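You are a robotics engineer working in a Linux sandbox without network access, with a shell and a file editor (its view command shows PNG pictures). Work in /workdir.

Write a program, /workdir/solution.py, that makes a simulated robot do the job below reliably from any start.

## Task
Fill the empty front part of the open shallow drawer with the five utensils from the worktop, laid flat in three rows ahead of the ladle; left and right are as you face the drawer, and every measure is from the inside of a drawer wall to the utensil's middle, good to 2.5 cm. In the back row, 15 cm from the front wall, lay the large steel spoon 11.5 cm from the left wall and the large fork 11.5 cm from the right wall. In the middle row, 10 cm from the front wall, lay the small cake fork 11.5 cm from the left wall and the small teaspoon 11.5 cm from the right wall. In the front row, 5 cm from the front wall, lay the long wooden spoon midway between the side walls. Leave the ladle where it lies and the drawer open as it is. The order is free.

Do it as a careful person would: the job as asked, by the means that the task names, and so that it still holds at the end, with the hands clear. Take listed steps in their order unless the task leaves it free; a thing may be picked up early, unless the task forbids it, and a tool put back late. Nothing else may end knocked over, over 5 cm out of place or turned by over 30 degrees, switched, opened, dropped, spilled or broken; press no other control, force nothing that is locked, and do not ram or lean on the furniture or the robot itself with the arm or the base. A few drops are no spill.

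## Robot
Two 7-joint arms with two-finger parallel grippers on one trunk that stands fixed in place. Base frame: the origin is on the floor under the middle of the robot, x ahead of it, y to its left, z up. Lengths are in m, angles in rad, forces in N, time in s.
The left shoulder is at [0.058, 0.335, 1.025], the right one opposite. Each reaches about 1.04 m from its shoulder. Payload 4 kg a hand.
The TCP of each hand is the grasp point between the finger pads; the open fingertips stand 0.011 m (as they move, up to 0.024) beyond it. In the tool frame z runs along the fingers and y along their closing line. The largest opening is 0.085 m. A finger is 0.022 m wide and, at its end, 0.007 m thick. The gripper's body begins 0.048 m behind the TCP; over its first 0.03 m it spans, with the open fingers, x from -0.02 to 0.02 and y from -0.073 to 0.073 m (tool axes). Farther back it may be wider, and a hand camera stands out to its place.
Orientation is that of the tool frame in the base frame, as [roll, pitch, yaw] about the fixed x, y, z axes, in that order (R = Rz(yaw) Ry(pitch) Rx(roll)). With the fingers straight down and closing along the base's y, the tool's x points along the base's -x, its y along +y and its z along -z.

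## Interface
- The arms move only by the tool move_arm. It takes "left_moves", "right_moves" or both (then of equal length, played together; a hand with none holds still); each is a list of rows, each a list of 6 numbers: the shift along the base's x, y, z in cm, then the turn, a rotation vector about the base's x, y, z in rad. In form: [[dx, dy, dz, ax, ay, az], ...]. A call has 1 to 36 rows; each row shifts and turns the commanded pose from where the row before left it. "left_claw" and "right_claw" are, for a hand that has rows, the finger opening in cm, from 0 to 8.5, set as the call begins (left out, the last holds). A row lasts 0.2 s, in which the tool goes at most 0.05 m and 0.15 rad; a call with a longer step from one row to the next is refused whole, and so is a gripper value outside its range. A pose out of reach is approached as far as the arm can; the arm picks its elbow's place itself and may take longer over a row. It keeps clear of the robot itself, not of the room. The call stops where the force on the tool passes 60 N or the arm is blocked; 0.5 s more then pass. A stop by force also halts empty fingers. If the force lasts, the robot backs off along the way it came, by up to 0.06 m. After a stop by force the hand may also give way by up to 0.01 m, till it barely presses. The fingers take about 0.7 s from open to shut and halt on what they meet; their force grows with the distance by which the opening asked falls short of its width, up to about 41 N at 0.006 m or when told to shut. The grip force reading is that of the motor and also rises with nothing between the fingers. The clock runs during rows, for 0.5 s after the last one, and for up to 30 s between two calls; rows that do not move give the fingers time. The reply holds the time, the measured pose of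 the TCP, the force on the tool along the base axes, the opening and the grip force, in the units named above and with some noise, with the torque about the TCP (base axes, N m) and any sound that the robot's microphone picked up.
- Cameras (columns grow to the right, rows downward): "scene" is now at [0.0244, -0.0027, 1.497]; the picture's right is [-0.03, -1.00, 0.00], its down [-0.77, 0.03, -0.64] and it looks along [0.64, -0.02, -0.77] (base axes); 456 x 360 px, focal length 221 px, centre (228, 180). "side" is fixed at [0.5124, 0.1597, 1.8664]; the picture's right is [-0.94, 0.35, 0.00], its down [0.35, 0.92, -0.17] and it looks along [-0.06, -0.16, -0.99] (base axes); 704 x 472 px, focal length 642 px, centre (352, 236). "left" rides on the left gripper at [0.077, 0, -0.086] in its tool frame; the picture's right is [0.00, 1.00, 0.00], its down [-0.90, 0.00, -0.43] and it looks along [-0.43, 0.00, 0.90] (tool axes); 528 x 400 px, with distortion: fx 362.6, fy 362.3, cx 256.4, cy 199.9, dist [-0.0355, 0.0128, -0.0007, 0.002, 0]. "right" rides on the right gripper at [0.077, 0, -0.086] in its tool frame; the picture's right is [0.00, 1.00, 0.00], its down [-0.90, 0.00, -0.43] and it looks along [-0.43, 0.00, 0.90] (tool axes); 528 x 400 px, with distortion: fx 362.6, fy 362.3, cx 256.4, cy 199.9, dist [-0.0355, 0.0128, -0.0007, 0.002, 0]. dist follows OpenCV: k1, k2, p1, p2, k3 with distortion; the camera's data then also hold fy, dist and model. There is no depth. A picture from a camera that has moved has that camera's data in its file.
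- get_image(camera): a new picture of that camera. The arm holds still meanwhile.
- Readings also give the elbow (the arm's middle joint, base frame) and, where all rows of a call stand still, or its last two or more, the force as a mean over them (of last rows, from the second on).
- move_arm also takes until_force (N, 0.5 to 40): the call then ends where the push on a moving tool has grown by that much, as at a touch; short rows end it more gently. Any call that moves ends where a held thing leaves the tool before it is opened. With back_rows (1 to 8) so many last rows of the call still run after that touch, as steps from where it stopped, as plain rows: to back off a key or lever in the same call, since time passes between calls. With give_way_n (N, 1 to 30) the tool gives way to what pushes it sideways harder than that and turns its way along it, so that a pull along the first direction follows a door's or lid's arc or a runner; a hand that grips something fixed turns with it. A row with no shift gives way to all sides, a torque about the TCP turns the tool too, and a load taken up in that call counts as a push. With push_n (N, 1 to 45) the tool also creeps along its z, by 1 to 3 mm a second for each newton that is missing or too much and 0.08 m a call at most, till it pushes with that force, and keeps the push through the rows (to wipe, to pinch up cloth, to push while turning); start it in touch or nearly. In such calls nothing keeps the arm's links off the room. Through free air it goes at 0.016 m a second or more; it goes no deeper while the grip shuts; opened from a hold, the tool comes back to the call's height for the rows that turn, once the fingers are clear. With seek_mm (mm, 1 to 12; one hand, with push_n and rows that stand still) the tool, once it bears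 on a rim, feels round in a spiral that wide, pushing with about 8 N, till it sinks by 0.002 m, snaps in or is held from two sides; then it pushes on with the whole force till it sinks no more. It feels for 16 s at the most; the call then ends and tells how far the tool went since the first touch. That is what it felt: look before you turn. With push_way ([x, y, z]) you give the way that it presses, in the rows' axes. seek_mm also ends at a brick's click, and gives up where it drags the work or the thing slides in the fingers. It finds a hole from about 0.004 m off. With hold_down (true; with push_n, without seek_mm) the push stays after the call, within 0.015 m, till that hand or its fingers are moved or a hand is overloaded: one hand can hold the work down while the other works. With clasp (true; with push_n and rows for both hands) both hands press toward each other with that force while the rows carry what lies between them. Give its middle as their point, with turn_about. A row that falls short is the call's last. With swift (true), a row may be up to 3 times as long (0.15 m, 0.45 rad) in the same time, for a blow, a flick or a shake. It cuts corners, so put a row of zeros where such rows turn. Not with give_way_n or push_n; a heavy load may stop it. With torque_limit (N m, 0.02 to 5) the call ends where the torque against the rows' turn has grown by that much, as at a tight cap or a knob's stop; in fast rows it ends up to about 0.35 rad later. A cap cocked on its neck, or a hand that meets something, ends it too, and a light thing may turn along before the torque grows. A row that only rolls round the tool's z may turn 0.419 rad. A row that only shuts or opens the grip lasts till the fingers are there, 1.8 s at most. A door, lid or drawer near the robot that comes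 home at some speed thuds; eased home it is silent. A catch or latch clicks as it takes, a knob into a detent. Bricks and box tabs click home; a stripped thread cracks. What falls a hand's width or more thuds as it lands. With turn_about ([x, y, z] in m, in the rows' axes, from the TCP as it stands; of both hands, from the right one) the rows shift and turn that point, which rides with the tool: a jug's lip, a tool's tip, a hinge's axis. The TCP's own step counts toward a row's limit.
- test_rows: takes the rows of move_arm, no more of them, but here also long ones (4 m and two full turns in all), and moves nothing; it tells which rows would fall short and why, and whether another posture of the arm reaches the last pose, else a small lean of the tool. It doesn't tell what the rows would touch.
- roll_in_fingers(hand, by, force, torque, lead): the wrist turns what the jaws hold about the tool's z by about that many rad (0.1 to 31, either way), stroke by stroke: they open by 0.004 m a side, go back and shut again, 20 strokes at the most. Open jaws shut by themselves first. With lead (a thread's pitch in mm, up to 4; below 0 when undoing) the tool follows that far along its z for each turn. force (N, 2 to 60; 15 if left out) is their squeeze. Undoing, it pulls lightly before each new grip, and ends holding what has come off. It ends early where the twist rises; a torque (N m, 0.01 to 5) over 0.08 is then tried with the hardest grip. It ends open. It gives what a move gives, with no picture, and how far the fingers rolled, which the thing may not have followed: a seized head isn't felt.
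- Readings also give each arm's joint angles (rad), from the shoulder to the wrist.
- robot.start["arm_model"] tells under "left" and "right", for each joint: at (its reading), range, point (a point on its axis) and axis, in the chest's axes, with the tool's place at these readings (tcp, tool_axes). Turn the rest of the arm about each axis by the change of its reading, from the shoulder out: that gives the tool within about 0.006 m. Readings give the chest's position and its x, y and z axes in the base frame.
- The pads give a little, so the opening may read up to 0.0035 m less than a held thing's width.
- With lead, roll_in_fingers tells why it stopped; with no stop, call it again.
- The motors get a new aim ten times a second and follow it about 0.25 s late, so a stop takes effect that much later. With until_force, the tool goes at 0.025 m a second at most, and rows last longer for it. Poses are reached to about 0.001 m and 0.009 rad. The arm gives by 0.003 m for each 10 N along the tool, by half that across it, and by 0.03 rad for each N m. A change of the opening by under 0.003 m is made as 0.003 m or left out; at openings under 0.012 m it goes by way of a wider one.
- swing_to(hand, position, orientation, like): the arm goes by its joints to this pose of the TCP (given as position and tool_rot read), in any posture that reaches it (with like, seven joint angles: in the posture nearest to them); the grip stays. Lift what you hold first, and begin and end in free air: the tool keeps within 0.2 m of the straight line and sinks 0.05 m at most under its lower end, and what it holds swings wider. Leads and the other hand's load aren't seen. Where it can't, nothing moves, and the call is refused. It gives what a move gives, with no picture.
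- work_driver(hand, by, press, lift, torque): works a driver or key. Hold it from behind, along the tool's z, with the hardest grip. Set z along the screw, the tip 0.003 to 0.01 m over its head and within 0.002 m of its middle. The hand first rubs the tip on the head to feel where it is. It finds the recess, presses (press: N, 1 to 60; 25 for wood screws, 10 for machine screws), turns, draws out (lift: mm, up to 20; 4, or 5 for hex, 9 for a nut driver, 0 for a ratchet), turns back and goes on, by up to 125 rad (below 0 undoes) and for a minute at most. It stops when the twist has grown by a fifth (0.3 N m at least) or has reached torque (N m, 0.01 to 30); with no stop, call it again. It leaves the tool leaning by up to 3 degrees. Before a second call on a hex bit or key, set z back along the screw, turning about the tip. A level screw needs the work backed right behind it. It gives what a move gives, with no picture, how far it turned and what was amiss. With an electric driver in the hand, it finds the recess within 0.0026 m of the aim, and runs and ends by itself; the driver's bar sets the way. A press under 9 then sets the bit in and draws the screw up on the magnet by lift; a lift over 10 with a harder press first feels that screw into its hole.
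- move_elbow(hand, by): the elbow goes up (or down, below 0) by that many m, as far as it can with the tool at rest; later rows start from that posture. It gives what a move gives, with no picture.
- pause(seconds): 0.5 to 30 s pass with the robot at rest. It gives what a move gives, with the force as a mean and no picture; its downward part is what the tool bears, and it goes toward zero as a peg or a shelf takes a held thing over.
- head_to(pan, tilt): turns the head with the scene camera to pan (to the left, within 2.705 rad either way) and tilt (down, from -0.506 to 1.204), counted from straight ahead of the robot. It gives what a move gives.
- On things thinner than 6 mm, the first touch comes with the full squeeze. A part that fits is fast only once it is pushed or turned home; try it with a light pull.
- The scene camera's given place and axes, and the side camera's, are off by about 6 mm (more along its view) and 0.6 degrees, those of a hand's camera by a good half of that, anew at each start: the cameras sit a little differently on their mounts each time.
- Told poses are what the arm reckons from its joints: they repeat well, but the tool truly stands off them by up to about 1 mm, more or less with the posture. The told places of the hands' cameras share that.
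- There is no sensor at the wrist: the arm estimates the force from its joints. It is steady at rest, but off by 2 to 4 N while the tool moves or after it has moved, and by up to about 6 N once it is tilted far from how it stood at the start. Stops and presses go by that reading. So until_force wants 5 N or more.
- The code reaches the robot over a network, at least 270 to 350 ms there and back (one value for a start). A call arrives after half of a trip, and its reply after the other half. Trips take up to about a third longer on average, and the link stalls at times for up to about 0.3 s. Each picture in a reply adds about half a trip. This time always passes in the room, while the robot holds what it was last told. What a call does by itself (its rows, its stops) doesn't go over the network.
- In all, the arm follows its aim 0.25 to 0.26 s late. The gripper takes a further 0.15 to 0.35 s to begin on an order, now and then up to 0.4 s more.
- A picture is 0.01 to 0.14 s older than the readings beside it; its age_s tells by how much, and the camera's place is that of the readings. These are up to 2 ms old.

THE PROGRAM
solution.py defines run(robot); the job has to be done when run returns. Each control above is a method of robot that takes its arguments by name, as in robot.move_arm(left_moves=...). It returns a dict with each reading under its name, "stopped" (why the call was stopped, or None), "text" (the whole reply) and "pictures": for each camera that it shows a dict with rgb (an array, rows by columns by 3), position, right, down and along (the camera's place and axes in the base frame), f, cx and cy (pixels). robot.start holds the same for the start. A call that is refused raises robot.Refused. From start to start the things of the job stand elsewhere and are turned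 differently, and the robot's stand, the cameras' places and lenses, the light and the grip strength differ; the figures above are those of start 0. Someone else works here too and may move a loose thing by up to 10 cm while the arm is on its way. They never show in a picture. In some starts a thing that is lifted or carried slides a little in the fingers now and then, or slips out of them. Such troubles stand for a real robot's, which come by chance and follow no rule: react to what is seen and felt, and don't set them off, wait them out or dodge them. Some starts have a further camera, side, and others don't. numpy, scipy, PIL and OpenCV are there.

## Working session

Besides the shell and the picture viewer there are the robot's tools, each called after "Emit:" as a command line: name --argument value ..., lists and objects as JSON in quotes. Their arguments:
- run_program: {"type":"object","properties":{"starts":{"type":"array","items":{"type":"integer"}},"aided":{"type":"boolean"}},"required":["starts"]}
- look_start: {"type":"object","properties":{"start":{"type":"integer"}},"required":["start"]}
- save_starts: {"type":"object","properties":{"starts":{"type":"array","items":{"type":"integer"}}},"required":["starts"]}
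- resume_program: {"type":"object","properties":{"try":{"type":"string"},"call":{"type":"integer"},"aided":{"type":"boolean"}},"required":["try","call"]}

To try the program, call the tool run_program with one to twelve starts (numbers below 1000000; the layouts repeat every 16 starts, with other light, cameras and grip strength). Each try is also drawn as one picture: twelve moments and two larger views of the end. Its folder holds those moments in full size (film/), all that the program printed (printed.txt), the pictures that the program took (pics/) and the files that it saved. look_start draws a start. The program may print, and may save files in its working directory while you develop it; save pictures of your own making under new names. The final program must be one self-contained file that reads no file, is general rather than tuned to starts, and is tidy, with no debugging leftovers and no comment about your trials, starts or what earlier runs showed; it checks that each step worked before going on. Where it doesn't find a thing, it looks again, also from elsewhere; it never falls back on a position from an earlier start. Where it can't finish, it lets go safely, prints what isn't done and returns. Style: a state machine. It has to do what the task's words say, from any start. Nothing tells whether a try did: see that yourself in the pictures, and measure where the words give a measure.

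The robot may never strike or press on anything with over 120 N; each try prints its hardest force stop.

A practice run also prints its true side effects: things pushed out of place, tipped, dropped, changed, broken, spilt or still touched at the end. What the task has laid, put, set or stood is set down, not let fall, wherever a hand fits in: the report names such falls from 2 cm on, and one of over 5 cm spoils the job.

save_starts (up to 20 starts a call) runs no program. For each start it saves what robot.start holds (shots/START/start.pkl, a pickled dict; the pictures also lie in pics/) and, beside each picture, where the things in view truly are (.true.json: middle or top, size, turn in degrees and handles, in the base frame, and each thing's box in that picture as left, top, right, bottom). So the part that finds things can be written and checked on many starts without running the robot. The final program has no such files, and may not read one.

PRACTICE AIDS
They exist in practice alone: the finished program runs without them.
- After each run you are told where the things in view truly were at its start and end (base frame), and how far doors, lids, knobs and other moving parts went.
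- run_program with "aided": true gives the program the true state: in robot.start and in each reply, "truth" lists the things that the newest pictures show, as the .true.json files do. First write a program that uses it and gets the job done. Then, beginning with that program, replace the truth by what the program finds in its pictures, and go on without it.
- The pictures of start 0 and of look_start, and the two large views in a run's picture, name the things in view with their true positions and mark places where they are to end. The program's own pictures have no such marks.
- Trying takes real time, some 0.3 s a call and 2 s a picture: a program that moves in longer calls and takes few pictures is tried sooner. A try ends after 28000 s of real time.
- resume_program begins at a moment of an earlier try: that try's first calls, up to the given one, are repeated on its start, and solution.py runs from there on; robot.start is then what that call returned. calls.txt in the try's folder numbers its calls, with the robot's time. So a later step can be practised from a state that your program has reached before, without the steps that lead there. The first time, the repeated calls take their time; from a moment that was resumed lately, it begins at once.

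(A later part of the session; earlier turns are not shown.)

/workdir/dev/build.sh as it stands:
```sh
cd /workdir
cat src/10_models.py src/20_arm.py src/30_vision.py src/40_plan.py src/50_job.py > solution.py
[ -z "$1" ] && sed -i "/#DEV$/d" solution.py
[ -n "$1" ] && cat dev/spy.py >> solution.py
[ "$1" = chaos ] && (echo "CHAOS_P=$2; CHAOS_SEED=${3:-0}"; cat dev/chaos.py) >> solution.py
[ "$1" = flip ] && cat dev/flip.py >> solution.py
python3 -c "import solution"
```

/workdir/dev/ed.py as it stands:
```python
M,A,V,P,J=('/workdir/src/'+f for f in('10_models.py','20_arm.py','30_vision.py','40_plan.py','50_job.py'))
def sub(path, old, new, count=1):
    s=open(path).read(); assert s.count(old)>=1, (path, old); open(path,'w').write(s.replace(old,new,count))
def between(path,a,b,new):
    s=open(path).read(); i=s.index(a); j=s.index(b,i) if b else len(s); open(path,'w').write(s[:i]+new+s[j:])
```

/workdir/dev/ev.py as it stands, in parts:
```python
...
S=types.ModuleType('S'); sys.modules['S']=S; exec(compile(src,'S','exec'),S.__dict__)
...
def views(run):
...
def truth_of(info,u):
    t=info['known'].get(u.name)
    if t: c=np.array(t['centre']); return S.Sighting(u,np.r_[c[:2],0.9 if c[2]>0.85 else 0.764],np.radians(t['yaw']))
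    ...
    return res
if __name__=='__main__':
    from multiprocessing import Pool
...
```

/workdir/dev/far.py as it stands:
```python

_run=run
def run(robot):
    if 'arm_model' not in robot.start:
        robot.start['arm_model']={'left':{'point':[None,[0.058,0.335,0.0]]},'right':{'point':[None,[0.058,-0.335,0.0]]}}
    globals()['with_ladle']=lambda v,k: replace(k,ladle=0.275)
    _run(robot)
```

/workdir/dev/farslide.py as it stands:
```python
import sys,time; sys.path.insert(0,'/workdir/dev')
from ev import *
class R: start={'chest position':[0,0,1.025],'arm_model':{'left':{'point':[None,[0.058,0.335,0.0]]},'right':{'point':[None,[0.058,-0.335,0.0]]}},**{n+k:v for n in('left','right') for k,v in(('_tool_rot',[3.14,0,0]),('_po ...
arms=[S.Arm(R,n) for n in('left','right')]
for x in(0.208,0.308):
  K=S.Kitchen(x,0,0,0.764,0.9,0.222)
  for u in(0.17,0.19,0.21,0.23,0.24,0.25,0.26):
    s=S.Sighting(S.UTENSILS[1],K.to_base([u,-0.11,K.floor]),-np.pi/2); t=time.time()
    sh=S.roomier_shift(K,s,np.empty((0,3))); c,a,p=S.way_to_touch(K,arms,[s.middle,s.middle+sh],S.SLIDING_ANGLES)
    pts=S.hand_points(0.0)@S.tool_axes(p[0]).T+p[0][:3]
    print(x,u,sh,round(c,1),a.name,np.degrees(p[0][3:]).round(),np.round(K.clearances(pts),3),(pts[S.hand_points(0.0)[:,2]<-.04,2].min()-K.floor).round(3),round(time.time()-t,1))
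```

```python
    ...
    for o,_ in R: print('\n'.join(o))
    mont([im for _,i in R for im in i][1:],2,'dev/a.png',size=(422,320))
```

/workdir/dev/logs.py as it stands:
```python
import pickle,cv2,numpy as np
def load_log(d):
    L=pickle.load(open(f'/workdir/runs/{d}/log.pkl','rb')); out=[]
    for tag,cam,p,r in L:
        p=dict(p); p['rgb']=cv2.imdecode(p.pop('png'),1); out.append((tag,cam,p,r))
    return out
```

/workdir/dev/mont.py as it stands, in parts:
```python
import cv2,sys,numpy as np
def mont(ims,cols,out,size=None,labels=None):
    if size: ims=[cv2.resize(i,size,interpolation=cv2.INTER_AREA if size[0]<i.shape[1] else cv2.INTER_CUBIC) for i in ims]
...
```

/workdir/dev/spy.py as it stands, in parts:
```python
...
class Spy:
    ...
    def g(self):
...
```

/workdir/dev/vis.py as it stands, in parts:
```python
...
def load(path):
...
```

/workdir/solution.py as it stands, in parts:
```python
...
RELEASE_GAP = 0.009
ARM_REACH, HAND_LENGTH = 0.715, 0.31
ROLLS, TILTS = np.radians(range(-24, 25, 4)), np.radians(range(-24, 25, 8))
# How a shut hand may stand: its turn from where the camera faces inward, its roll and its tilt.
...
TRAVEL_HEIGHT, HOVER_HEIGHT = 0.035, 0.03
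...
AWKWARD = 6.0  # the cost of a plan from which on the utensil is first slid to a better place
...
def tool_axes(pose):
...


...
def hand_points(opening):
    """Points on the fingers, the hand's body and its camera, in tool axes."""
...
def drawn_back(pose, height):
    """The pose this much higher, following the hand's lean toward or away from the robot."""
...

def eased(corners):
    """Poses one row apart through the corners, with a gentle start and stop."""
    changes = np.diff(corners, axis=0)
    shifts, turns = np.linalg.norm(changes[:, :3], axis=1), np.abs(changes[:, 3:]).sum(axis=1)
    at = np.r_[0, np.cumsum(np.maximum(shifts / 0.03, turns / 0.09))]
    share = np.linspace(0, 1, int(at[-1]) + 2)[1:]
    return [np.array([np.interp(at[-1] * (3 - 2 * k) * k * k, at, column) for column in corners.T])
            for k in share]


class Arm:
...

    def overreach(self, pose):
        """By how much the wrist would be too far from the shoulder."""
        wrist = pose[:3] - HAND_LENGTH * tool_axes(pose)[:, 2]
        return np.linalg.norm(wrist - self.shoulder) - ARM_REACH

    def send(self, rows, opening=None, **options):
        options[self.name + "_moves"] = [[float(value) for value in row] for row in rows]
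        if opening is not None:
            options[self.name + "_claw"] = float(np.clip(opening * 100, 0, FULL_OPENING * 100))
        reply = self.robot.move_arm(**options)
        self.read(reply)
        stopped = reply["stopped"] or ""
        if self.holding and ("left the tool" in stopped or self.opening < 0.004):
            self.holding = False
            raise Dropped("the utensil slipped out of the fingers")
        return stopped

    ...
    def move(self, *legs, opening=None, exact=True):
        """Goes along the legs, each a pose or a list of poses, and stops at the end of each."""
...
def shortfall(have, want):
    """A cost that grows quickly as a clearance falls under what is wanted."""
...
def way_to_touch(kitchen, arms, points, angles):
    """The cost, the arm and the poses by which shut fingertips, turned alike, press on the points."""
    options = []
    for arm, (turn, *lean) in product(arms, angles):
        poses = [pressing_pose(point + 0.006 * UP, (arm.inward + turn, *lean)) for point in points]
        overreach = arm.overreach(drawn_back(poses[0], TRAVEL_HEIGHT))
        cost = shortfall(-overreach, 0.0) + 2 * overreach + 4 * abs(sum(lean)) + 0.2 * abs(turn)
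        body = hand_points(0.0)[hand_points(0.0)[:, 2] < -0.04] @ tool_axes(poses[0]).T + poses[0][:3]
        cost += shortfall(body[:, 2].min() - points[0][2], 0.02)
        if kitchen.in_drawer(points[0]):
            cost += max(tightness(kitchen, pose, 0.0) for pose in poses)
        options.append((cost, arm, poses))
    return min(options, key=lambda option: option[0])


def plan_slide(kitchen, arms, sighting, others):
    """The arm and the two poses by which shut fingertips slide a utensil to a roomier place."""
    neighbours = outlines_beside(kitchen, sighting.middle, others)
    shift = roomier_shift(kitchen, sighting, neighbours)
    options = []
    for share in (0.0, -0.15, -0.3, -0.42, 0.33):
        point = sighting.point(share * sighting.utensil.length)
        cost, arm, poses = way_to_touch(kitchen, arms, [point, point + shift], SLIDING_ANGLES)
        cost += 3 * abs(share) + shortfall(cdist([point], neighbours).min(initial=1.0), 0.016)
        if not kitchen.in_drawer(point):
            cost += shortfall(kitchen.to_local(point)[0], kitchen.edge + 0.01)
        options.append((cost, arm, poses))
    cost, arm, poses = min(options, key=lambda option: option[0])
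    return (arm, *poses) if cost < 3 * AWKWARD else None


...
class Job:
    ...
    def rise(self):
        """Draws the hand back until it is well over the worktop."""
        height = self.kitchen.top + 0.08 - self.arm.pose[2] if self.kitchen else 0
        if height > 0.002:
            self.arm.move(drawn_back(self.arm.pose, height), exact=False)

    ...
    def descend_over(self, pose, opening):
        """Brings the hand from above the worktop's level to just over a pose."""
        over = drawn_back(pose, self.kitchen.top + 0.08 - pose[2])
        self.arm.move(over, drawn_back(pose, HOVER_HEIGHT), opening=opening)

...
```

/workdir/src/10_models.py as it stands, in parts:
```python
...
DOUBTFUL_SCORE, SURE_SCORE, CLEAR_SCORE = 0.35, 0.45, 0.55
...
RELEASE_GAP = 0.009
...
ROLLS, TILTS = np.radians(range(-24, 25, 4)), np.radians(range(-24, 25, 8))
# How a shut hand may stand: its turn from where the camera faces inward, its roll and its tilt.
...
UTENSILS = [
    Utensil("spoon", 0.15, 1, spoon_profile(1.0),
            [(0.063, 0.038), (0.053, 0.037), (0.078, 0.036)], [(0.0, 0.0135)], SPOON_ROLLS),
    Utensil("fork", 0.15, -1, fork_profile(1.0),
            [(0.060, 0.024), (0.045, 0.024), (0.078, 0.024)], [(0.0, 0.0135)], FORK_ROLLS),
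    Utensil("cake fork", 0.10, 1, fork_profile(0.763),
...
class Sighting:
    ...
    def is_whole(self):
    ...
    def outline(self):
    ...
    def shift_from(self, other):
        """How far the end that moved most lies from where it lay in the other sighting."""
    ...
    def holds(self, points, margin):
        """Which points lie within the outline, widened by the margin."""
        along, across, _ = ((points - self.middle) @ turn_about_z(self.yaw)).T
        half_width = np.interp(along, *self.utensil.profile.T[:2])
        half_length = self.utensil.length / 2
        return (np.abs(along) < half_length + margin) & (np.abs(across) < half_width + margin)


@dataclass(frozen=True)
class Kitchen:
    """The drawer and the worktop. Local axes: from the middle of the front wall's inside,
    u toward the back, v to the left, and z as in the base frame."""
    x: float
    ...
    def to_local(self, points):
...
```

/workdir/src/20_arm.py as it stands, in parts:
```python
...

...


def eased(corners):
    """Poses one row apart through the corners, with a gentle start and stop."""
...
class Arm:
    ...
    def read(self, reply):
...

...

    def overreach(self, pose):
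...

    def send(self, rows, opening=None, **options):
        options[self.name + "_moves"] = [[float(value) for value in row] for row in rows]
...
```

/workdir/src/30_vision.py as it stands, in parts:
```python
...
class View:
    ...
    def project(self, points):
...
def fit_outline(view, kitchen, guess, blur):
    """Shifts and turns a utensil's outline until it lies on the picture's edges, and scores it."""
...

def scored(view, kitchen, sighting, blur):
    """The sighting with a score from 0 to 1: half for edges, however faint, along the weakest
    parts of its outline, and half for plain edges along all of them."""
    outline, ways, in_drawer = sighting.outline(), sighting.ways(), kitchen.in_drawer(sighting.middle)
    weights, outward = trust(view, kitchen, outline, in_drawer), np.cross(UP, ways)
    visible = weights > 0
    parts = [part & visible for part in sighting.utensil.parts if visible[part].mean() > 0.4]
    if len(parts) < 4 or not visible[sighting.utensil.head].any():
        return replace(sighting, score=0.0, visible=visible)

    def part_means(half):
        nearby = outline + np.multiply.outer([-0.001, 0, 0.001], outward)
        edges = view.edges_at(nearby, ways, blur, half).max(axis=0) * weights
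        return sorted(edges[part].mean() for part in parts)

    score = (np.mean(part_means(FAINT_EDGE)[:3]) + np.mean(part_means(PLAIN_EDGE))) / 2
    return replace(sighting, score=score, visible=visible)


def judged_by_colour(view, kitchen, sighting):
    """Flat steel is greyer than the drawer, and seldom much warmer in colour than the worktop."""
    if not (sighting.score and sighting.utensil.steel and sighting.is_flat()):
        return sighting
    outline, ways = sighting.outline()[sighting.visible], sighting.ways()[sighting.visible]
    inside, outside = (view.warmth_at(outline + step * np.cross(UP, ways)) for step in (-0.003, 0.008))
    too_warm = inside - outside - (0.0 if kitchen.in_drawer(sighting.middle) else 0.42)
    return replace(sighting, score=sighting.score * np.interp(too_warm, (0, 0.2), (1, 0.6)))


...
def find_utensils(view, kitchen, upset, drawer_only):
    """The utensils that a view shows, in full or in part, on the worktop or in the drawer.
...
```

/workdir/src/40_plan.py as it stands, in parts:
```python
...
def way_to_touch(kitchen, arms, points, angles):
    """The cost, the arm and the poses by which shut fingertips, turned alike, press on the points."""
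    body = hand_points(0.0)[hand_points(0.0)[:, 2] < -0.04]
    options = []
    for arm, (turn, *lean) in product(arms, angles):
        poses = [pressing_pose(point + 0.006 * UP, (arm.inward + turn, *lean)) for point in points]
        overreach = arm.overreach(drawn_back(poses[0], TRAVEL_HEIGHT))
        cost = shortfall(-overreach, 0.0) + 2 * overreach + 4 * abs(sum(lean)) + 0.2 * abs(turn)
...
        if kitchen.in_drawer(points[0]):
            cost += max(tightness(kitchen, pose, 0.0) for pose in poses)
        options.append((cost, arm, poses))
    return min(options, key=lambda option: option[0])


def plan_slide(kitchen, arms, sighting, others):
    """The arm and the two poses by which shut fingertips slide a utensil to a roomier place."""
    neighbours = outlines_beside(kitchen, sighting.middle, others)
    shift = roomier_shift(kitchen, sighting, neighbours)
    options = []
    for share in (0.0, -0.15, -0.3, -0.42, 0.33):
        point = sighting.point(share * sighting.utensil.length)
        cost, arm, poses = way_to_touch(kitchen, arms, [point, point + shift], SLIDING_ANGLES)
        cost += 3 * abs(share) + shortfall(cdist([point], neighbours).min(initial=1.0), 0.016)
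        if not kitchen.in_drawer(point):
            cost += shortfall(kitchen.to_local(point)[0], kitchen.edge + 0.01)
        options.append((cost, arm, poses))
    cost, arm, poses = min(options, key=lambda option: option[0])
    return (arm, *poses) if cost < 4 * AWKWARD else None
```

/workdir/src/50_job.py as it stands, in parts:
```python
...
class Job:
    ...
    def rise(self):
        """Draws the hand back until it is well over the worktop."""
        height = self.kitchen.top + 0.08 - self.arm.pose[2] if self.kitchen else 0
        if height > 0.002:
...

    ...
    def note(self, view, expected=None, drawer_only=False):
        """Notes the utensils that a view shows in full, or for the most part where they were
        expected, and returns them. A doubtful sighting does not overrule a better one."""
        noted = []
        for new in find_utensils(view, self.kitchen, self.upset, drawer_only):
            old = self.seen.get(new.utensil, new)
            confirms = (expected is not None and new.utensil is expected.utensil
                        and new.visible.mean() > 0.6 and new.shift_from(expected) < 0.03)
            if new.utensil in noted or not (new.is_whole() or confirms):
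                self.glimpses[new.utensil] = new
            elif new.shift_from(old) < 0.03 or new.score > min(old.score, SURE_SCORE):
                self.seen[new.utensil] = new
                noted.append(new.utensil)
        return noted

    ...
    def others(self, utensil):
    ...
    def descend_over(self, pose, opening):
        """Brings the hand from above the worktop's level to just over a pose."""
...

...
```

```bash
cd /workdir && python3 - <<'E'
import sys; sys.path.insert(0,'dev')
from ed import *
sub(A,"def eased(corners):",'''def way_up(pose, height):
    """Two poses by which the hand gains height: back along its lean, then more upright."""
    low = drawn_back(pose, min(height, 2 * HOVER_HEIGHT))
    upright = np.r_[low[:4], np.clip(low[4:], -EASY_LEAN, EASY_LEAN)]
    return [low, drawn_back(upright, height + pose[2] - low[2])]


def eased(corners):''')
between(A,"    def overreach(","    def send(",'''    def stretch(self, pose):
        """How far the wrist would be from the shoulder."""
        return np.linalg.norm(pose[:3] - HAND_LENGTH * tool_axes(pose)[:, 2] - self.shoulder)

    def overreach(self, pose):
        return self.stretch(pose) - ARM_REACH

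''')
sub(M,"ARM_REACH, HAND_LENGTH = 0.715, 0.31\n","ARM_REACH, LEAST_REACH, HAND_LENGTH = 0.715, 0.30, 0.31\nEASY_LEAN = 0.45\n")
sub(P,'''        body = hand_points(0.0)[hand_points(0.0)[:, 2] < -0.04] @ tool_axes(poses[0]).T + poses[0][:3]
        cost += shortfall(body[:, 2].min() - points[0][2], 0.02)
''','''        lowest = (body @ tool_axes(poses[0])[2]).min() + poses[0][2] - points[0][2]
        cost += shortfall(lowest, 0.02) + shortfall(min(map(arm.stretch, poses)), LEAST_REACH)
''')
sub(P,'''press on the points."""
    options = []
''','''press on the points."""
    body = hand_points(0.0)[hand_points(0.0)[:, 2] < -0.04]
    options = []
''')
sub(P,"cost < 3 * AWKWARD","cost < 4 * AWKWARD")
sub(J,"self.arm.move(drawn_back(self.arm.pose, height), exact=False)","self.arm.move(way_up(self.arm.pose, height), exact=False)")
sub(J,'''        over = drawn_back(pose, self.kitchen.top + 0.08 - pose[2])
        self.arm.move(over, drawn_back(pose, HOVER_HEIGHT), opening=opening)''','''        low, high = way_up(pose, self.kitchen.top + 0.08 - pose[2])
        self.arm.move(high, [low, drawn_back(pose, HOVER_HEIGHT)], opening=opening)''')
E
python3 dev/farslide.py; sh dev/build.sh spy && cat dev/far.py >> solution.py
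```

```text
0.208 0.17 [-0.03  0.03  0.  ] 0.2 right [180.   0.  -8.] [0.016 0.013] 0.072 0.3
0.208 0.19 [-0.06  0.03  0.  ] 4.5 left [-90.  31.   0.] [0.016 0.003] 0.044 0.3
0.208 0.21 [-0.06  0.03  0.  ] 8.6 left [-90.  38.   0.] [ 0.012 -0.014] 0.035 0.3
0.208 0.23 [-0.06  0.03  0.  ] 9.7 left [ 0.  0. 46.] [ 0.012 -0.032] 0.047 0.3
0.208 0.24 [-0.06  0.03  0.  ] 12.0 left [ 0.  0. 46.] [ 0.008 -0.027] 0.047 0.3
0.208 0.25 [-0.06  0.03  0.  ] 15.9 left [ 0.  0. 46.] [ 0.004 -0.023] 0.047 0.3
0.208 0.26 [-0.06  0.03  0.  ] 21.5 left [ 0.  0. 46.] [ 0.001 -0.029] 0.047 0.3
0.308 0.17 [-0.03  0.03  0.  ] 0.3 right [180.   0.  -8.] [0.016 0.013] 0.072 0.3
0.308 0.19 [-0.06  0.03  0.  ] 4.3 right [ 90. -31.   0.] [0.016 0.003] 0.044 0.3
0.308 0.21 [-0.06  0.03  0.  ] 8.3 right [ 90. -38.   0.] [ 0.012 -0.014] 0.035 0.3
0.308 0.23 [-0.06  0.03  0.  ] 9.4 right [ 0.  0. 46.] [ 0.012 -0.032] 0.047 0.3
0.308 0.24 [-0.06  0.03  0.  ] 11.7 right [ 0.  0. 46.] [ 0.008 -0.027] 0.047 0.3
0.308 0.25 [-0.06  0.03  0.  ] 15.7 right [ 0.  0. 46.] [ 0.004 -0.023] 0.047 0.3
0.308 0.26 [-0.06  0.03  0.  ] 21.2 right [ 0.  0. 46.] [ 0.001 -0.029] 0.047 0.3
```

Emit:
resume_program --try "031_start406" --call 68 --aided true

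```text
start 406: the program ran to its end; ended at 1240 s after 472 calls; force stops 0; side effects: none; picture: runs/036_start406/film.png
truly, at the start (base frame, m): spoon middle [0.498, 0.2, 0.905], turned -90.0 degrees; pan unit drawer top [0.443, -0.048, 0.764], turned -90.0 degrees; fork middle [0.56, 0.134, 0.905], turned -90.0 degrees; cake fork middle [0.48, -0.122, 0.905], turned -90.0 degrees; teaspoon middle [0.579, -0.113, 0.905], turned -90.0 degrees; wooden spoon middle [0.63, 0.002, 0.908], turned -90.0 degrees; dishwasher power button middle [0.444, -0.353, 0.818], slid to -0.0 (shut 0.0, open 0.004); utensil drawer middle [0.4, -0.048, 0.784], slid to 0.26 (shut 0.0, open 0.384); dishwasher dial middle [0.435, -0.452, 0.818], turned to 0.0 degrees (shut 0.0, open 120.0)
truly, at the end (base frame, m): spoon middle [0.359, 0.064, 0.769], turned -92.0 degrees; pan unit drawer top [0.444, -0.048, 0.764], turned -90.0 degrees; fork middle [0.463, -0.158, 0.769], turned -85.0 degrees; cake fork middle [0.31, 0.062, 0.769], turned -90.0 degrees; teaspoon middle [0.311, -0.162, 0.769], turned -90.0 degrees; wooden spoon middle [0.26, -0.049, 0.772], turned -89.0 degrees; dishwasher dial middle [0.435, -0.452, 0.818], turned to 0.0 degrees (shut 0.0, open 120.0); cooker front right knob middle [-0.043, 0.532, 0.842], turned to 180.0 degrees (shut 180.0, open 0.0)
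truly, parts that move: dishwasher power button slides from 0 (shut) to 4 (open) mm: -0 at the start, -0 to -0 on the way, -0 at the end; utensil drawer slides from 0 (shut) to 384 (open) mm: 260 at the start, 258.8 to 260 on the way, 258.8 at the end; dishwasher dial turns from 0 (shut) to 120 (open) degrees: 0 at the start, 0 to 0 on the way, 0 at the end; cooker front right knob turns from 180 (shut) to 0 (open) degrees: 180 at the start, 180 to 180 on the way, 180 at the end; foil drawer slides from 0 (shut) to 384 (open) mm: 0 at the start, 0 to 0 on the way, 0 at the end; pan cupboard door turns from 0 (shut) to 100 (open) degrees: 0 at the start, 0 to 0 on the way, 0 at the end; kettle lid turns from 0 (shut) to 82 (open) degrees: -0 at the start, -0 to -0 on the way, -0 at the end
SLIDE: the pose is out of reach
SLIDE: the pose is out of reach
SLIDE: the pose is out of reach
SLIDE: the pose is out of reach
SLIDE: the pose is out of reach
SLIDE: the pose is out of reach
SLIDE: the pose is out of reach
SLIDE: the pose is out of reach
SLIDE: the pose is out of reach
SLIDE: the pose is out of reach
SLIDE: the pose is out of reach
SLIDE: the pose is out of reach
SLIDE: the pose is out of reach
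SLIDE: the pose is out of reach
SLIDE: the pose is out of reach
SLIDE: the pose is out of reach
SLIDE: the pose is out of reach
SLIDE: the pose is out of reach
SLIDE: the pose is out of reach
SLIDE: the pose is out of reach
SLIDE: the pose is out of reach
SLIDE: the pose is out of reach
SLIDE: the pose is out of reach
SLIDE: the pose is out of reach
SLIDE: the pose is out of reach
SLIDE: the pose is out of reach
SLIDE: the pose is out of reach
SLIDE: the pose is out of reach
SLIDE: the pose is out of reach
SLIDE: the pose is out of reach
Not laid in place: fork
```

```bash
cd /workdir; python3 - <<'E'
import pickle,numpy as np
T=pickle.load(open('runs/036_start406/trace.pkl','rb')); n=0
for tag,k,r in T:
    if tag.startswith('slide'):
        h='left' if 'left_moves' in k else 'right'; print(r['time'],h,len(k[h+'_moves']),r[h+'_position'],r[h+'_tool_rot'],r[h+'_joint angles'],r[h+'_elbow'],r[h+'_contact_force']); n+=1
        if n>6: break
E
```

```text
260.6 right 32 [0.3224, -0.0935, 0.9798] [3.065, -0.434, 0.241] [-0.956, -0.754, -1.213, 2.155, -0.763, 0.929, 0.276] [-0.116, -0.0969, 1.3269] [1.1, -3.0, 0.5]
287.6 right 32 [0.3213, -0.0878, 0.98] [3.082, -0.436, 0.188] [-0.951, -0.75, -1.236, 2.14, -0.745, 0.925, 0.19] [-0.117, -0.098, 1.3281] [1.8, -3.2, 0.8]
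311.8 right 32 [0.3219, -0.0893, 0.98] [3.061, -0.434, 0.251] [-0.951, -0.75, -1.225, 2.149, -0.757, 0.923, 0.265] [-0.1169, -0.0981, 1.3279] [0.1, -3.0, 1.6]
338.1 right 31 [0.3225, -0.0896, 0.9805] [3.082, -0.44, 0.185] [-0.951, -0.752, -1.229, 2.143, -0.747, 0.925, 0.194] [-0.1169, -0.0978, 1.3281] [1.7, -2.9, -0.3]
365.4 right 32 [0.3217, -0.0909, 0.9799] [3.067, -0.436, 0.243] [-0.951, -0.754, -1.216, 2.154, -0.763, 0.925, 0.271] [-0.1181, -0.098, 1.327] [0.7, -0.4, 1.8]
392.4 right 32 [0.3206, -0.09, 0.9793] [3.062, -0.436, 0.265] [-0.949, -0.757, -1.213, 2.157, -0.771, 0.927, 0.298] [-0.118, -0.0972, 1.327] [0.9, -1.8, 0.5]
421.5 right 32 [0.35, -0.0774, 0.9275] [3.133, -0.597, 0.008] [-1.021, -0.712, -1.576, 2.257, -0.756, 0.473, -0.122] [-0.096, -0.0978, 1.3391] [1.3, -1.7, 0.7]
```

```bash
cd /workdir && python3 - <<'E'
import sys; sys.path.insert(0,'dev')
from ed import *
sub(M,"ARM_REACH, LEAST_REACH, HAND_LENGTH = 0.715, 0.30, 0.31\nEASY_LEAN = 0.45\n","ARM_REACH, HAND_LENGTH = 0.715, 0.31\nEASY_LEAN, LEANING_REACH = 0.45, 0.38  # a steeper lean takes an arm that is stretched so far\n")
sub(P,"        cost += shortfall(lowest, 0.02) + shortfall(min(map(arm.stretch, poses)), LEAST_REACH)\n","        cost += shortfall(lowest, 0.02)\n        if abs(sum(lean)) > EASY_LEAN:\n            cost += shortfall(arm.stretch(poses[0]), LEANING_REACH)\n")
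E
cat >> dev/far.py <<'E'
MAX_TRIES=12
E
python3 dev/farslide.py | cut -c1-60 | awk 'NR%2==0'; sh dev/build.sh spy && cat dev/far.py >> solution.py
```

```text
0.208 0.19 [-0.06  0.03  0.  ] 4.5 left [-90.  31.   0.] [0.
0.208 0.23 [-0.06  0.03  0.  ] 9.7 left [ 0.  0. 46.] [ 0.01
0.208 0.25 [-0.06  0.03  0.  ] 15.9 left [ 0.  0. 46.] [ 0.0
0.308 0.17 [-0.03  0.03  0.  ] 0.3 right [180.   0.  -8.] [0
0.308 0.21 [-0.06  0.03  0.  ] 8.7 left [-90.  38.   0.] [ 0
0.308 0.24 [-0.06  0.03  0.  ] 12.1 left [ 0.  0. 46.] [ 0.0
0.308 0.26 [-0.06  0.03  0.  ] 21.5 left [ 0.  0. 46.] [ 0.0
```

Emit:
resume_program --try "031_start406" --call 68 --aided true

```text
start 406: the program ran to its end; ended at 1527 s after 548 calls; force stops 0; side effects: none; picture: runs/037_start406/film.png
truly, at the start (base frame, m): spoon middle [0.498, 0.2, 0.905], turned -90.0 degrees; pan unit drawer top [0.443, -0.048, 0.764], turned -90.0 degrees; fork middle [0.56, 0.134, 0.905], turned -90.0 degrees; cake fork middle [0.48, -0.122, 0.905], turned -90.0 degrees; teaspoon middle [0.579, -0.113, 0.905], turned -90.0 degrees; wooden spoon middle [0.63, 0.002, 0.908], turned -90.0 degrees; dishwasher power button middle [0.444, -0.353, 0.818], slid to -0.0 (shut 0.0, open 0.004); utensil drawer middle [0.4, -0.048, 0.784], slid to 0.26 (shut 0.0, open 0.384); dishwasher dial middle [0.435, -0.452, 0.818], turned to 0.0 degrees (shut 0.0, open 120.0)
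truly, at the end (base frame, m): spoon middle [0.361, 0.063, 0.769], turned -92.0 degrees; pan unit drawer top [0.446, -0.048, 0.764], turned -90.0 degrees; fork middle [0.362, -0.165, 0.769], turned -91.0 degrees; cake fork middle [0.31, 0.061, 0.769], turned -89.0 degrees; teaspoon middle [0.313, -0.163, 0.769], turned -90.0 degrees; wooden spoon middle [0.262, -0.046, 0.772], turned -89.0 degrees; dishwasher dial middle [0.435, -0.452, 0.818], turned to 0.0 degrees (shut 0.0, open 120.0); cooker front right knob middle [-0.043, 0.532, 0.842], turned to 180.0 degrees (shut 180.0, open 0.0)
truly, parts that move: dishwasher power button slides from 0 (shut) to 4 (open) mm: -0 at the start, -0 to -0 on the way, -0 at the end; utensil drawer slides from 0 (shut) to 384 (open) mm: 260 at the start, 257.2 to 260 on the way, 257.2 at the end; dishwasher dial turns from 0 (shut) to 120 (open) degrees: 0 at the start, 0 to 0 on the way, 0 at the end; cooker oven dial turns from 0 (shut) to 260 (open) degrees: -0 at the start, -0 to -0 on the way, -0 at the end; cooker front right knob turns from 180 (shut) to 0 (open) degrees: 180 at the start, 180 to 180 on the way, 180 at the end; foil drawer slides from 0 (shut) to 384 (open) mm: 0 at the start, 0 to 0 on the way, 0 at the end; kettle lid turns from 0 (shut) to 82 (open) degrees: -0 at the start, -0 to -0 on the way, -0 at the end
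CARRY: the utensil slipped out of the fingers
CARRY: the utensil slipped out of the fingers
All five utensils are laid.
```

```bash
cd /workdir && grep -v "^      pic\|near\|creep" runs/037_start406/notes.txt | cut -c1-75 | awk '{printf "%s %s | ", $1,$2}' | fold -w 220; echo; grep -o "fork([0-9,-]*) [0-9.]* e[0-9]*" runs/037_start406/notes.txt | head -8 | tr '\n' ' '; python3 - <<'E'
import pickle,numpy as np
T=pickle.load(open('runs/037_start406/trace.pkl','rb')); n=0
for tag,k,r in T:
    if tag.startswith('slide') and n<14:
        h='left' if 'left_moves' in k else 'right'; print(r['time'],h,len(k[h+'_moves']),r[h+'_position'],r[h+'_tool_rot'],r[h+'_contact_force']); n+=1
E
```

```text
189.7 find_drawer: | 238.2 survey: | 258.2 search:fork | 261.8 approach:fork | 294.6 slide:fork | swing left | 310.9 approach:fork | 340.5 slide:fork | 350.2 approach:fork | 376.5 slide:fork | 385.4 approach:fork | 393.1
 grip:fork | 395.5 carry:fork | 403.4 set_down:fork | 407.9 check:fork | 416.6 approach:cake | 424.2 grip:cake | stop 425.9 | 425.9 carry:cake | 428.9 recover:cake | 435.6 approach:spoon | 466.6 feel:spoon | 476.6 approa
ch:fork | 505.0 feel:fork | 515.2 approach:cake | 523.1 grip:cake | stop 525.0 | 525.0 carry:cake | 527.8 recover:cake | swing right | 682.9 search:cake | 694.0 approach:spoon | 724.6 feel:spoon | swing left | 740.8 appr
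oach:fork | 769.0 feel:fork | 779.2 approach:cake | 894.8 search:cake | 901.4 approach:cake | swing left | swing right | 1052.2 search:cake | 1061.6 approach:cake | 1205.4 search:cake | 1213.8 approach:cake | swing right
 | 1329.4 search:cake | 1339.8 approach:cake | 1347.3 grip:cake | 1351.5 carry:cake | 1359.4 set_down:cake | 1363.2 check:cake | 1373.6 approach:cake | 1400.2 feel:cake | 1414.7 approach:teaspoon | 1422.7 grip:teaspoon |
 1427.3 carry:teaspoon | 1435.2 set_down:teaspoon | 1439.2 check:teaspoon | 1448.5 approach:wooden | 1456.2 grip:wooden | 1458.4 carry:wooden | 1466.3 set_down:wooden | 1469.5 check:wooden | 1485.0 approach:wooden | 1493
.8 grip:wooden | 1497.6 carry:wooden | 1505.7 set_down:wooden | 1510.1 check:wooden | 1520.8 inspect:wooden | 1526.9 finish:wooden | 
fork(251,-110,-85) 0.69 e2 fork(251,-111,-85) 0.68 e2 fork(197,-83,-84) 0.84 e4 fork(200,-81,-83) 0.70 e1 fork(272,-69,-89) 0.51 e82 fork(159,-78,-67) 0.84 e4 fork(163,-76,-67) 0.69 e1 fork(270,-90,85) 0.52 e237 266.2 right 1 [0.305, -0.1931, 0.9832] [2.658, -0.314, 1.728] [1.5, -0.2, 1.1]
269.4 right 12 [0.3007, -0.4997, 1.1192] [-3.136, -0.005, 1.571] [0.9, -0.2, 0.2]
277.4 left 30 [0.4148, -0.0782, 0.8262] [3.138, -0.798, 0.0] [-0.8, -1.4, -0.8]
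281.2 left 16 [0.4464, -0.0779, 0.7922] [3.136, -0.798, 0.002] [-0.6, -2.3, 2.1]
282.2 left 1 [0.4466, -0.078, 0.7921] [3.135, -0.801, 0.003] [-1.4, -1.2, 6.6]
283.2 left 1 [0.4466, -0.078, 0.7921] [3.135, -0.801, 0.005] [0.4, -2.0, 4.6]
286.4 left 12 [0.3872, -0.0478, 0.7923] [3.134, -0.803, 0.005] [0.9, -1.6, 3.3]
287.4 left 1 [0.3853, -0.0476, 0.8025] [3.137, -0.798, 0.002] [-2.1, -1.6, -1.2]
290.0 left 8 [0.2656, -0.0482, 0.9835] [3.137, -0.449, -0.002] [-0.2, -3.0, 0.6]
294.6 left 19 [0.3189, 0.0377, 1.0793] [-3.138, -0.347, -1.567] [-0.4, -1.4, 0.7]
317.9 right 13 [0.2997, -0.5009, 1.1197] [3.138, -0.01, 1.571] [2.2, -0.9, -0.6]
325.6 left 25 [0.3727, -0.0489, 0.8273] [-2.604, 0.005, -1.569] [-2.3, -0.9, 0.8]
329.3 left 14 [0.3908, -0.0488, 0.7909] [-2.604, -0.003, -1.569] [-0.5, -0.1, 1.1]
330.4 left 1 [0.391, -0.0491, 0.7908] [-2.602, -0.007, -1.569] [-1.2, -0.1, 6.4]
```

```bash
cd /workdir && python3 - <<'E'
import re,sys
sys.path.insert(0,'dev')
N=open('runs/037_start406/notes.txt').read().split('\n')
i=next(i for i,l in enumerate(N) if '527.8 recover' in l)
out=[]
for l in N[i-2:]:
    if 'pic' in l:
        c=re.findall(r'~?(?:cake|fork)\((?:2[2-9]\d|[3-9]\d\d)[^;]*',l)
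        if c: out.append(l.split(':')[0].strip()[4:]+':'+' & '.join(c))
    elif 'search' in l or 'grip' in l: out.append(l.strip()[:14])
    if '1347.3' in l: break
print(' | '.join(out)[:2600])
from logs import *; from mont import mont
L=load_log('037_start406')
for k,l in enumerate(L):
    t=l[3]['known'].get('cake fork')
    if k in(40,45,60,100,150): print(k,t['centre'],t['yaw'],t['tilt'])
E
```

```text
37:~fork(229,-53,88) 0.36 e268 side | 39:~cake(236,-9,73) 0.47 e148 side | 41:cake(239,-7,-107) 0.39 e2 | 46:fork(239,-31,82) 0.40 e295 | 50:cake(412,122,90) 0.42 e334 side | 53:~cake(420,108,88) 0.42 e329 side | 57:~fork(234,400,-88) 0.40 e524 side | 682.9 search:c | 66:cake(412,86,-89) 0.38 e215 side | 71:fork(238,-33,82) 0.37 e293 | 76:~cake(243,34,-108) 0.37 e40 side | 894.8 search:c | 88:cake(412,109,89) 0.40 e325 side | 100:~cake(243,31,-107) 0.39 e38 side | 1052.2 search: | 109:~cake(420,121,88) 0.39 e340 side | 111:fork(239,-28,82) 0.36 e298 | 112:~cake(412,105,90) 0.42 e321 side | 114:cake(240,-7,-107) 0.36 e2 | 1205.4 search: | 133:~cake(244,33,-108) 0.36 e40 side | 142:cake(240,-7,-107) 0.36 e2 | 145:cake(239,-5,-95) 0.35 e15 down | 1329.4 search: | 150:cake(239,-6,-107) 0.36 e0
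40 [0.45, -0.053, 0.905] -107.0 0
45 [0.45, -0.053, 0.905] -107.0 0
60 [0.45, -0.053, 0.905] -107.0 0
100 [0.45, -0.053, 0.905] -107.0 0
150 [0.45, -0.053, 0.905] -107.0 0
```

```bash
cd /workdir && cat > dev/n37.py <<'E'
import sys; sys.path.insert(0,'/workdir/dev')
from ev import *
from mont import mont
from dataclasses import replace
V=views('037_start406'); ims=[]
for i,tag,cam,v,info in V:
    if i in(41,42,76,114,142,150):
        K=S.Kitchen(**info['kitchen']); u=S.UTENSILS[2]; t=truth_of(info,u); t=replace(t,middle=np.r_[t.middle[:2],K.top])
        f=S.fit_outline(v,K,t,1.0); g=S.judged_by_colour(v,K,f)
        tr=S.trust; S.trust=lambda *a: np.ceil(tr(*a)); h=S.fit_outline(v,K,t,1.0); S.trust=tr
        print(i,round(f.score,2),round(g.score,2),'unweighted',round(h.score,2),f.visible.mean().round(2))
        c=v.project(t.middle[None])[0].astype(int); p=np.pad(v.rgb,((100,100),(100,100),(0,0)))
        ims.append(cv2.resize(p[c[1]-20+0:c[1]+220,c[0]+40:c[0]+160] if c[1]>20 else p[:240,:120],None,fx=1.7,fy=1.7))
mont(ims,6,'dev/a.png')
E
python3 dev/n37.py
```

```text
41 0.39 0.39 unweighted 0.56 1.0
42 0.32 0.32 unweighted 0.54 0.49
76 0.26 0.26 unweighted 0.35 0.94
114 0.36 0.36 unweighted 0.51 1.0
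142 0.36 0.36 unweighted 0.54 0.95
150 0.36 0.36 unweighted 0.51 1.0
```

View /workdir/dev/a.png

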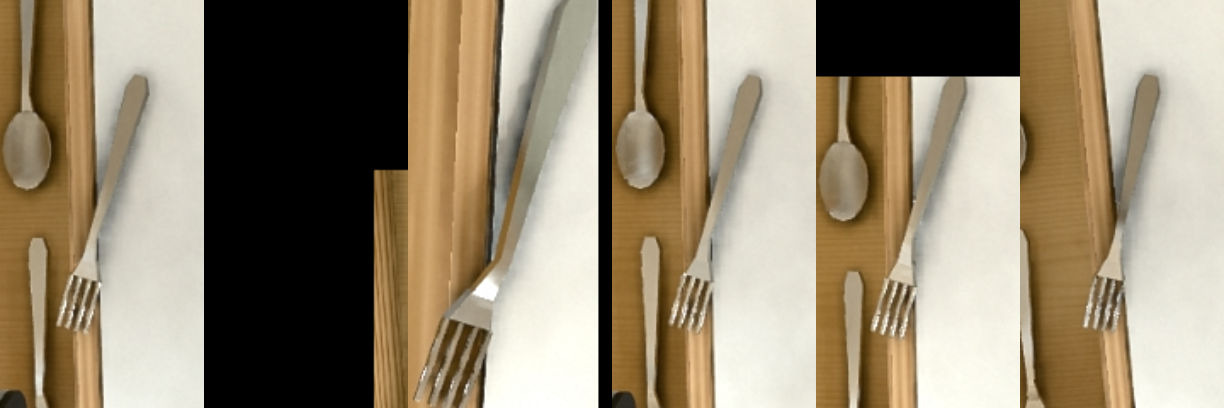

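```bash
cd /workdir && python3 - <<'E'
import sys; sys.path.insert(0,'dev')
from ed import *
sub(V,"    visible = weights > 0\n    parts =","""    visible = weights > 0
    # The trim and the ladle run along the rows, so neither can feign a utensil that lies askew.
    askew = min(abs(np.cos(sighting.yaw - kitchen.yaw)) / 0.28, 1)
    weights = np.maximum(weights, askew * visible)
    parts =""")
sub(J,'''            old = self.seen.get(new.utensil, new)
''','''            if new.score < CLEAR_SCORE and any(map(new.is_part_of, self.others(new.utensil))):
                continue
            old = self.seen.get(new.utensil, new)
''')
sub(M,'''        return (np.abs(along) < half_length + margin) & (np.abs(across) < half_width + margin)
''','''        return (np.abs(along) < half_length + margin) & (np.abs(across) < half_width + margin)

    def is_part_of(self, other):
        """Whether the other, better sighting accounts for most of this one's edges."""
        return (other.score > self.score and abs(other.middle[2] - self.middle[2]) < 0.01
                and other.holds(self.outline()[self.visible], 0.005).mean() > 0.6)
''')
E
cat > dev/skewtest.py <<'E'
import sys; sys.path.insert(0,'/workdir/dev')
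from ev import *
from multiprocessing import Pool
from dataclasses import replace
ns=dict(S.__dict__); t=open('/workdir/src/30_vision.py').read(); exec(t[t.index('def scored('):t.index('def judged_by')].replace('askew * visible','0'),ns); old=ns['scored']
def work(run):
    V=views(run); out=[]
    for i,tag,cam,v,info in V[5:120:3]:
        if cam=='scene' or v.opening<0.08 or not info['kitchen']: continue
        K=S.Kitchen(**info['kitchen'])
        for s in S.find_utensils(v,K,S.UTENSILS[:4],False):
            o=S.judged_by_colour(v,K,old(v,K,s,1.0)).score; t=truth_of(info,s.utensil)
            if abs(o-s.score)>0.01: out.append((run,i,s.utensil.name,bool(s.is_whole()),round(o,2),round(s.score,2),round(s.shift_from(replace(t,middle=np.r_[t.middle[:2],s.middle[2]]))*1000) if t else 999,(K.to_local(s.middle)[:2]*1000).round().tolist(),round(np.degrees(s.yaw))))
        v.edge_maps.clear()
    return out
if __name__=='__main__':
    runs=[r.split('/')[-1] for r in glob.glob('/workdir/runs/030_*')+glob.glob('/workdir/runs/034_*')+glob.glob('/workdir/runs/037_*')]
    with Pool(2) as P: R=sum(P.map(work,runs,1),[])
    for r in sorted(R,key=lambda r:-r[5])[:16]: print(*r)
    print(len(R))
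E
timeout 560 python3 dev/skewtest.py
```

```text
030_start35 11 spoon True 0.7 0.82 2 [201.0, -4.0] -76
037_start406 116 cake fork False 0.43 0.58 46 [243.0, 39.0] -109
037_start406 41 cake fork True 0.39 0.57 2 [239.0, -7.0] -107
037_start406 65 cake fork False 0.25 0.39 30 [232.0, -35.0] -106
4
```

```bash
cd /workdir && timeout 500 python3 dev/neartest.py 2>&1 | tail -6; sh dev/build.sh spy; cp -r src /tmp/src_v038
```

```text
new 0.75 0.45 true ok 0.993 lengthwise accepted 0.136 random accepted 0.034
new 0.8 0.45 true ok 0.993 lengthwise accepted 0.121 random accepted 0.031
new 0.8 0.5 true ok 0.989 lengthwise accepted 0.080 random accepted 0.025
new 0.85 0.5 true ok 0.989 lengthwise accepted 0.068 random accepted 0.020
new 0.75 0.55 true ok 0.993 lengthwise accepted 0.084 random accepted 0.027
new 0.7 0.6 true ok 0.993 lengthwise accepted 0.119 random accepted 0.031
```

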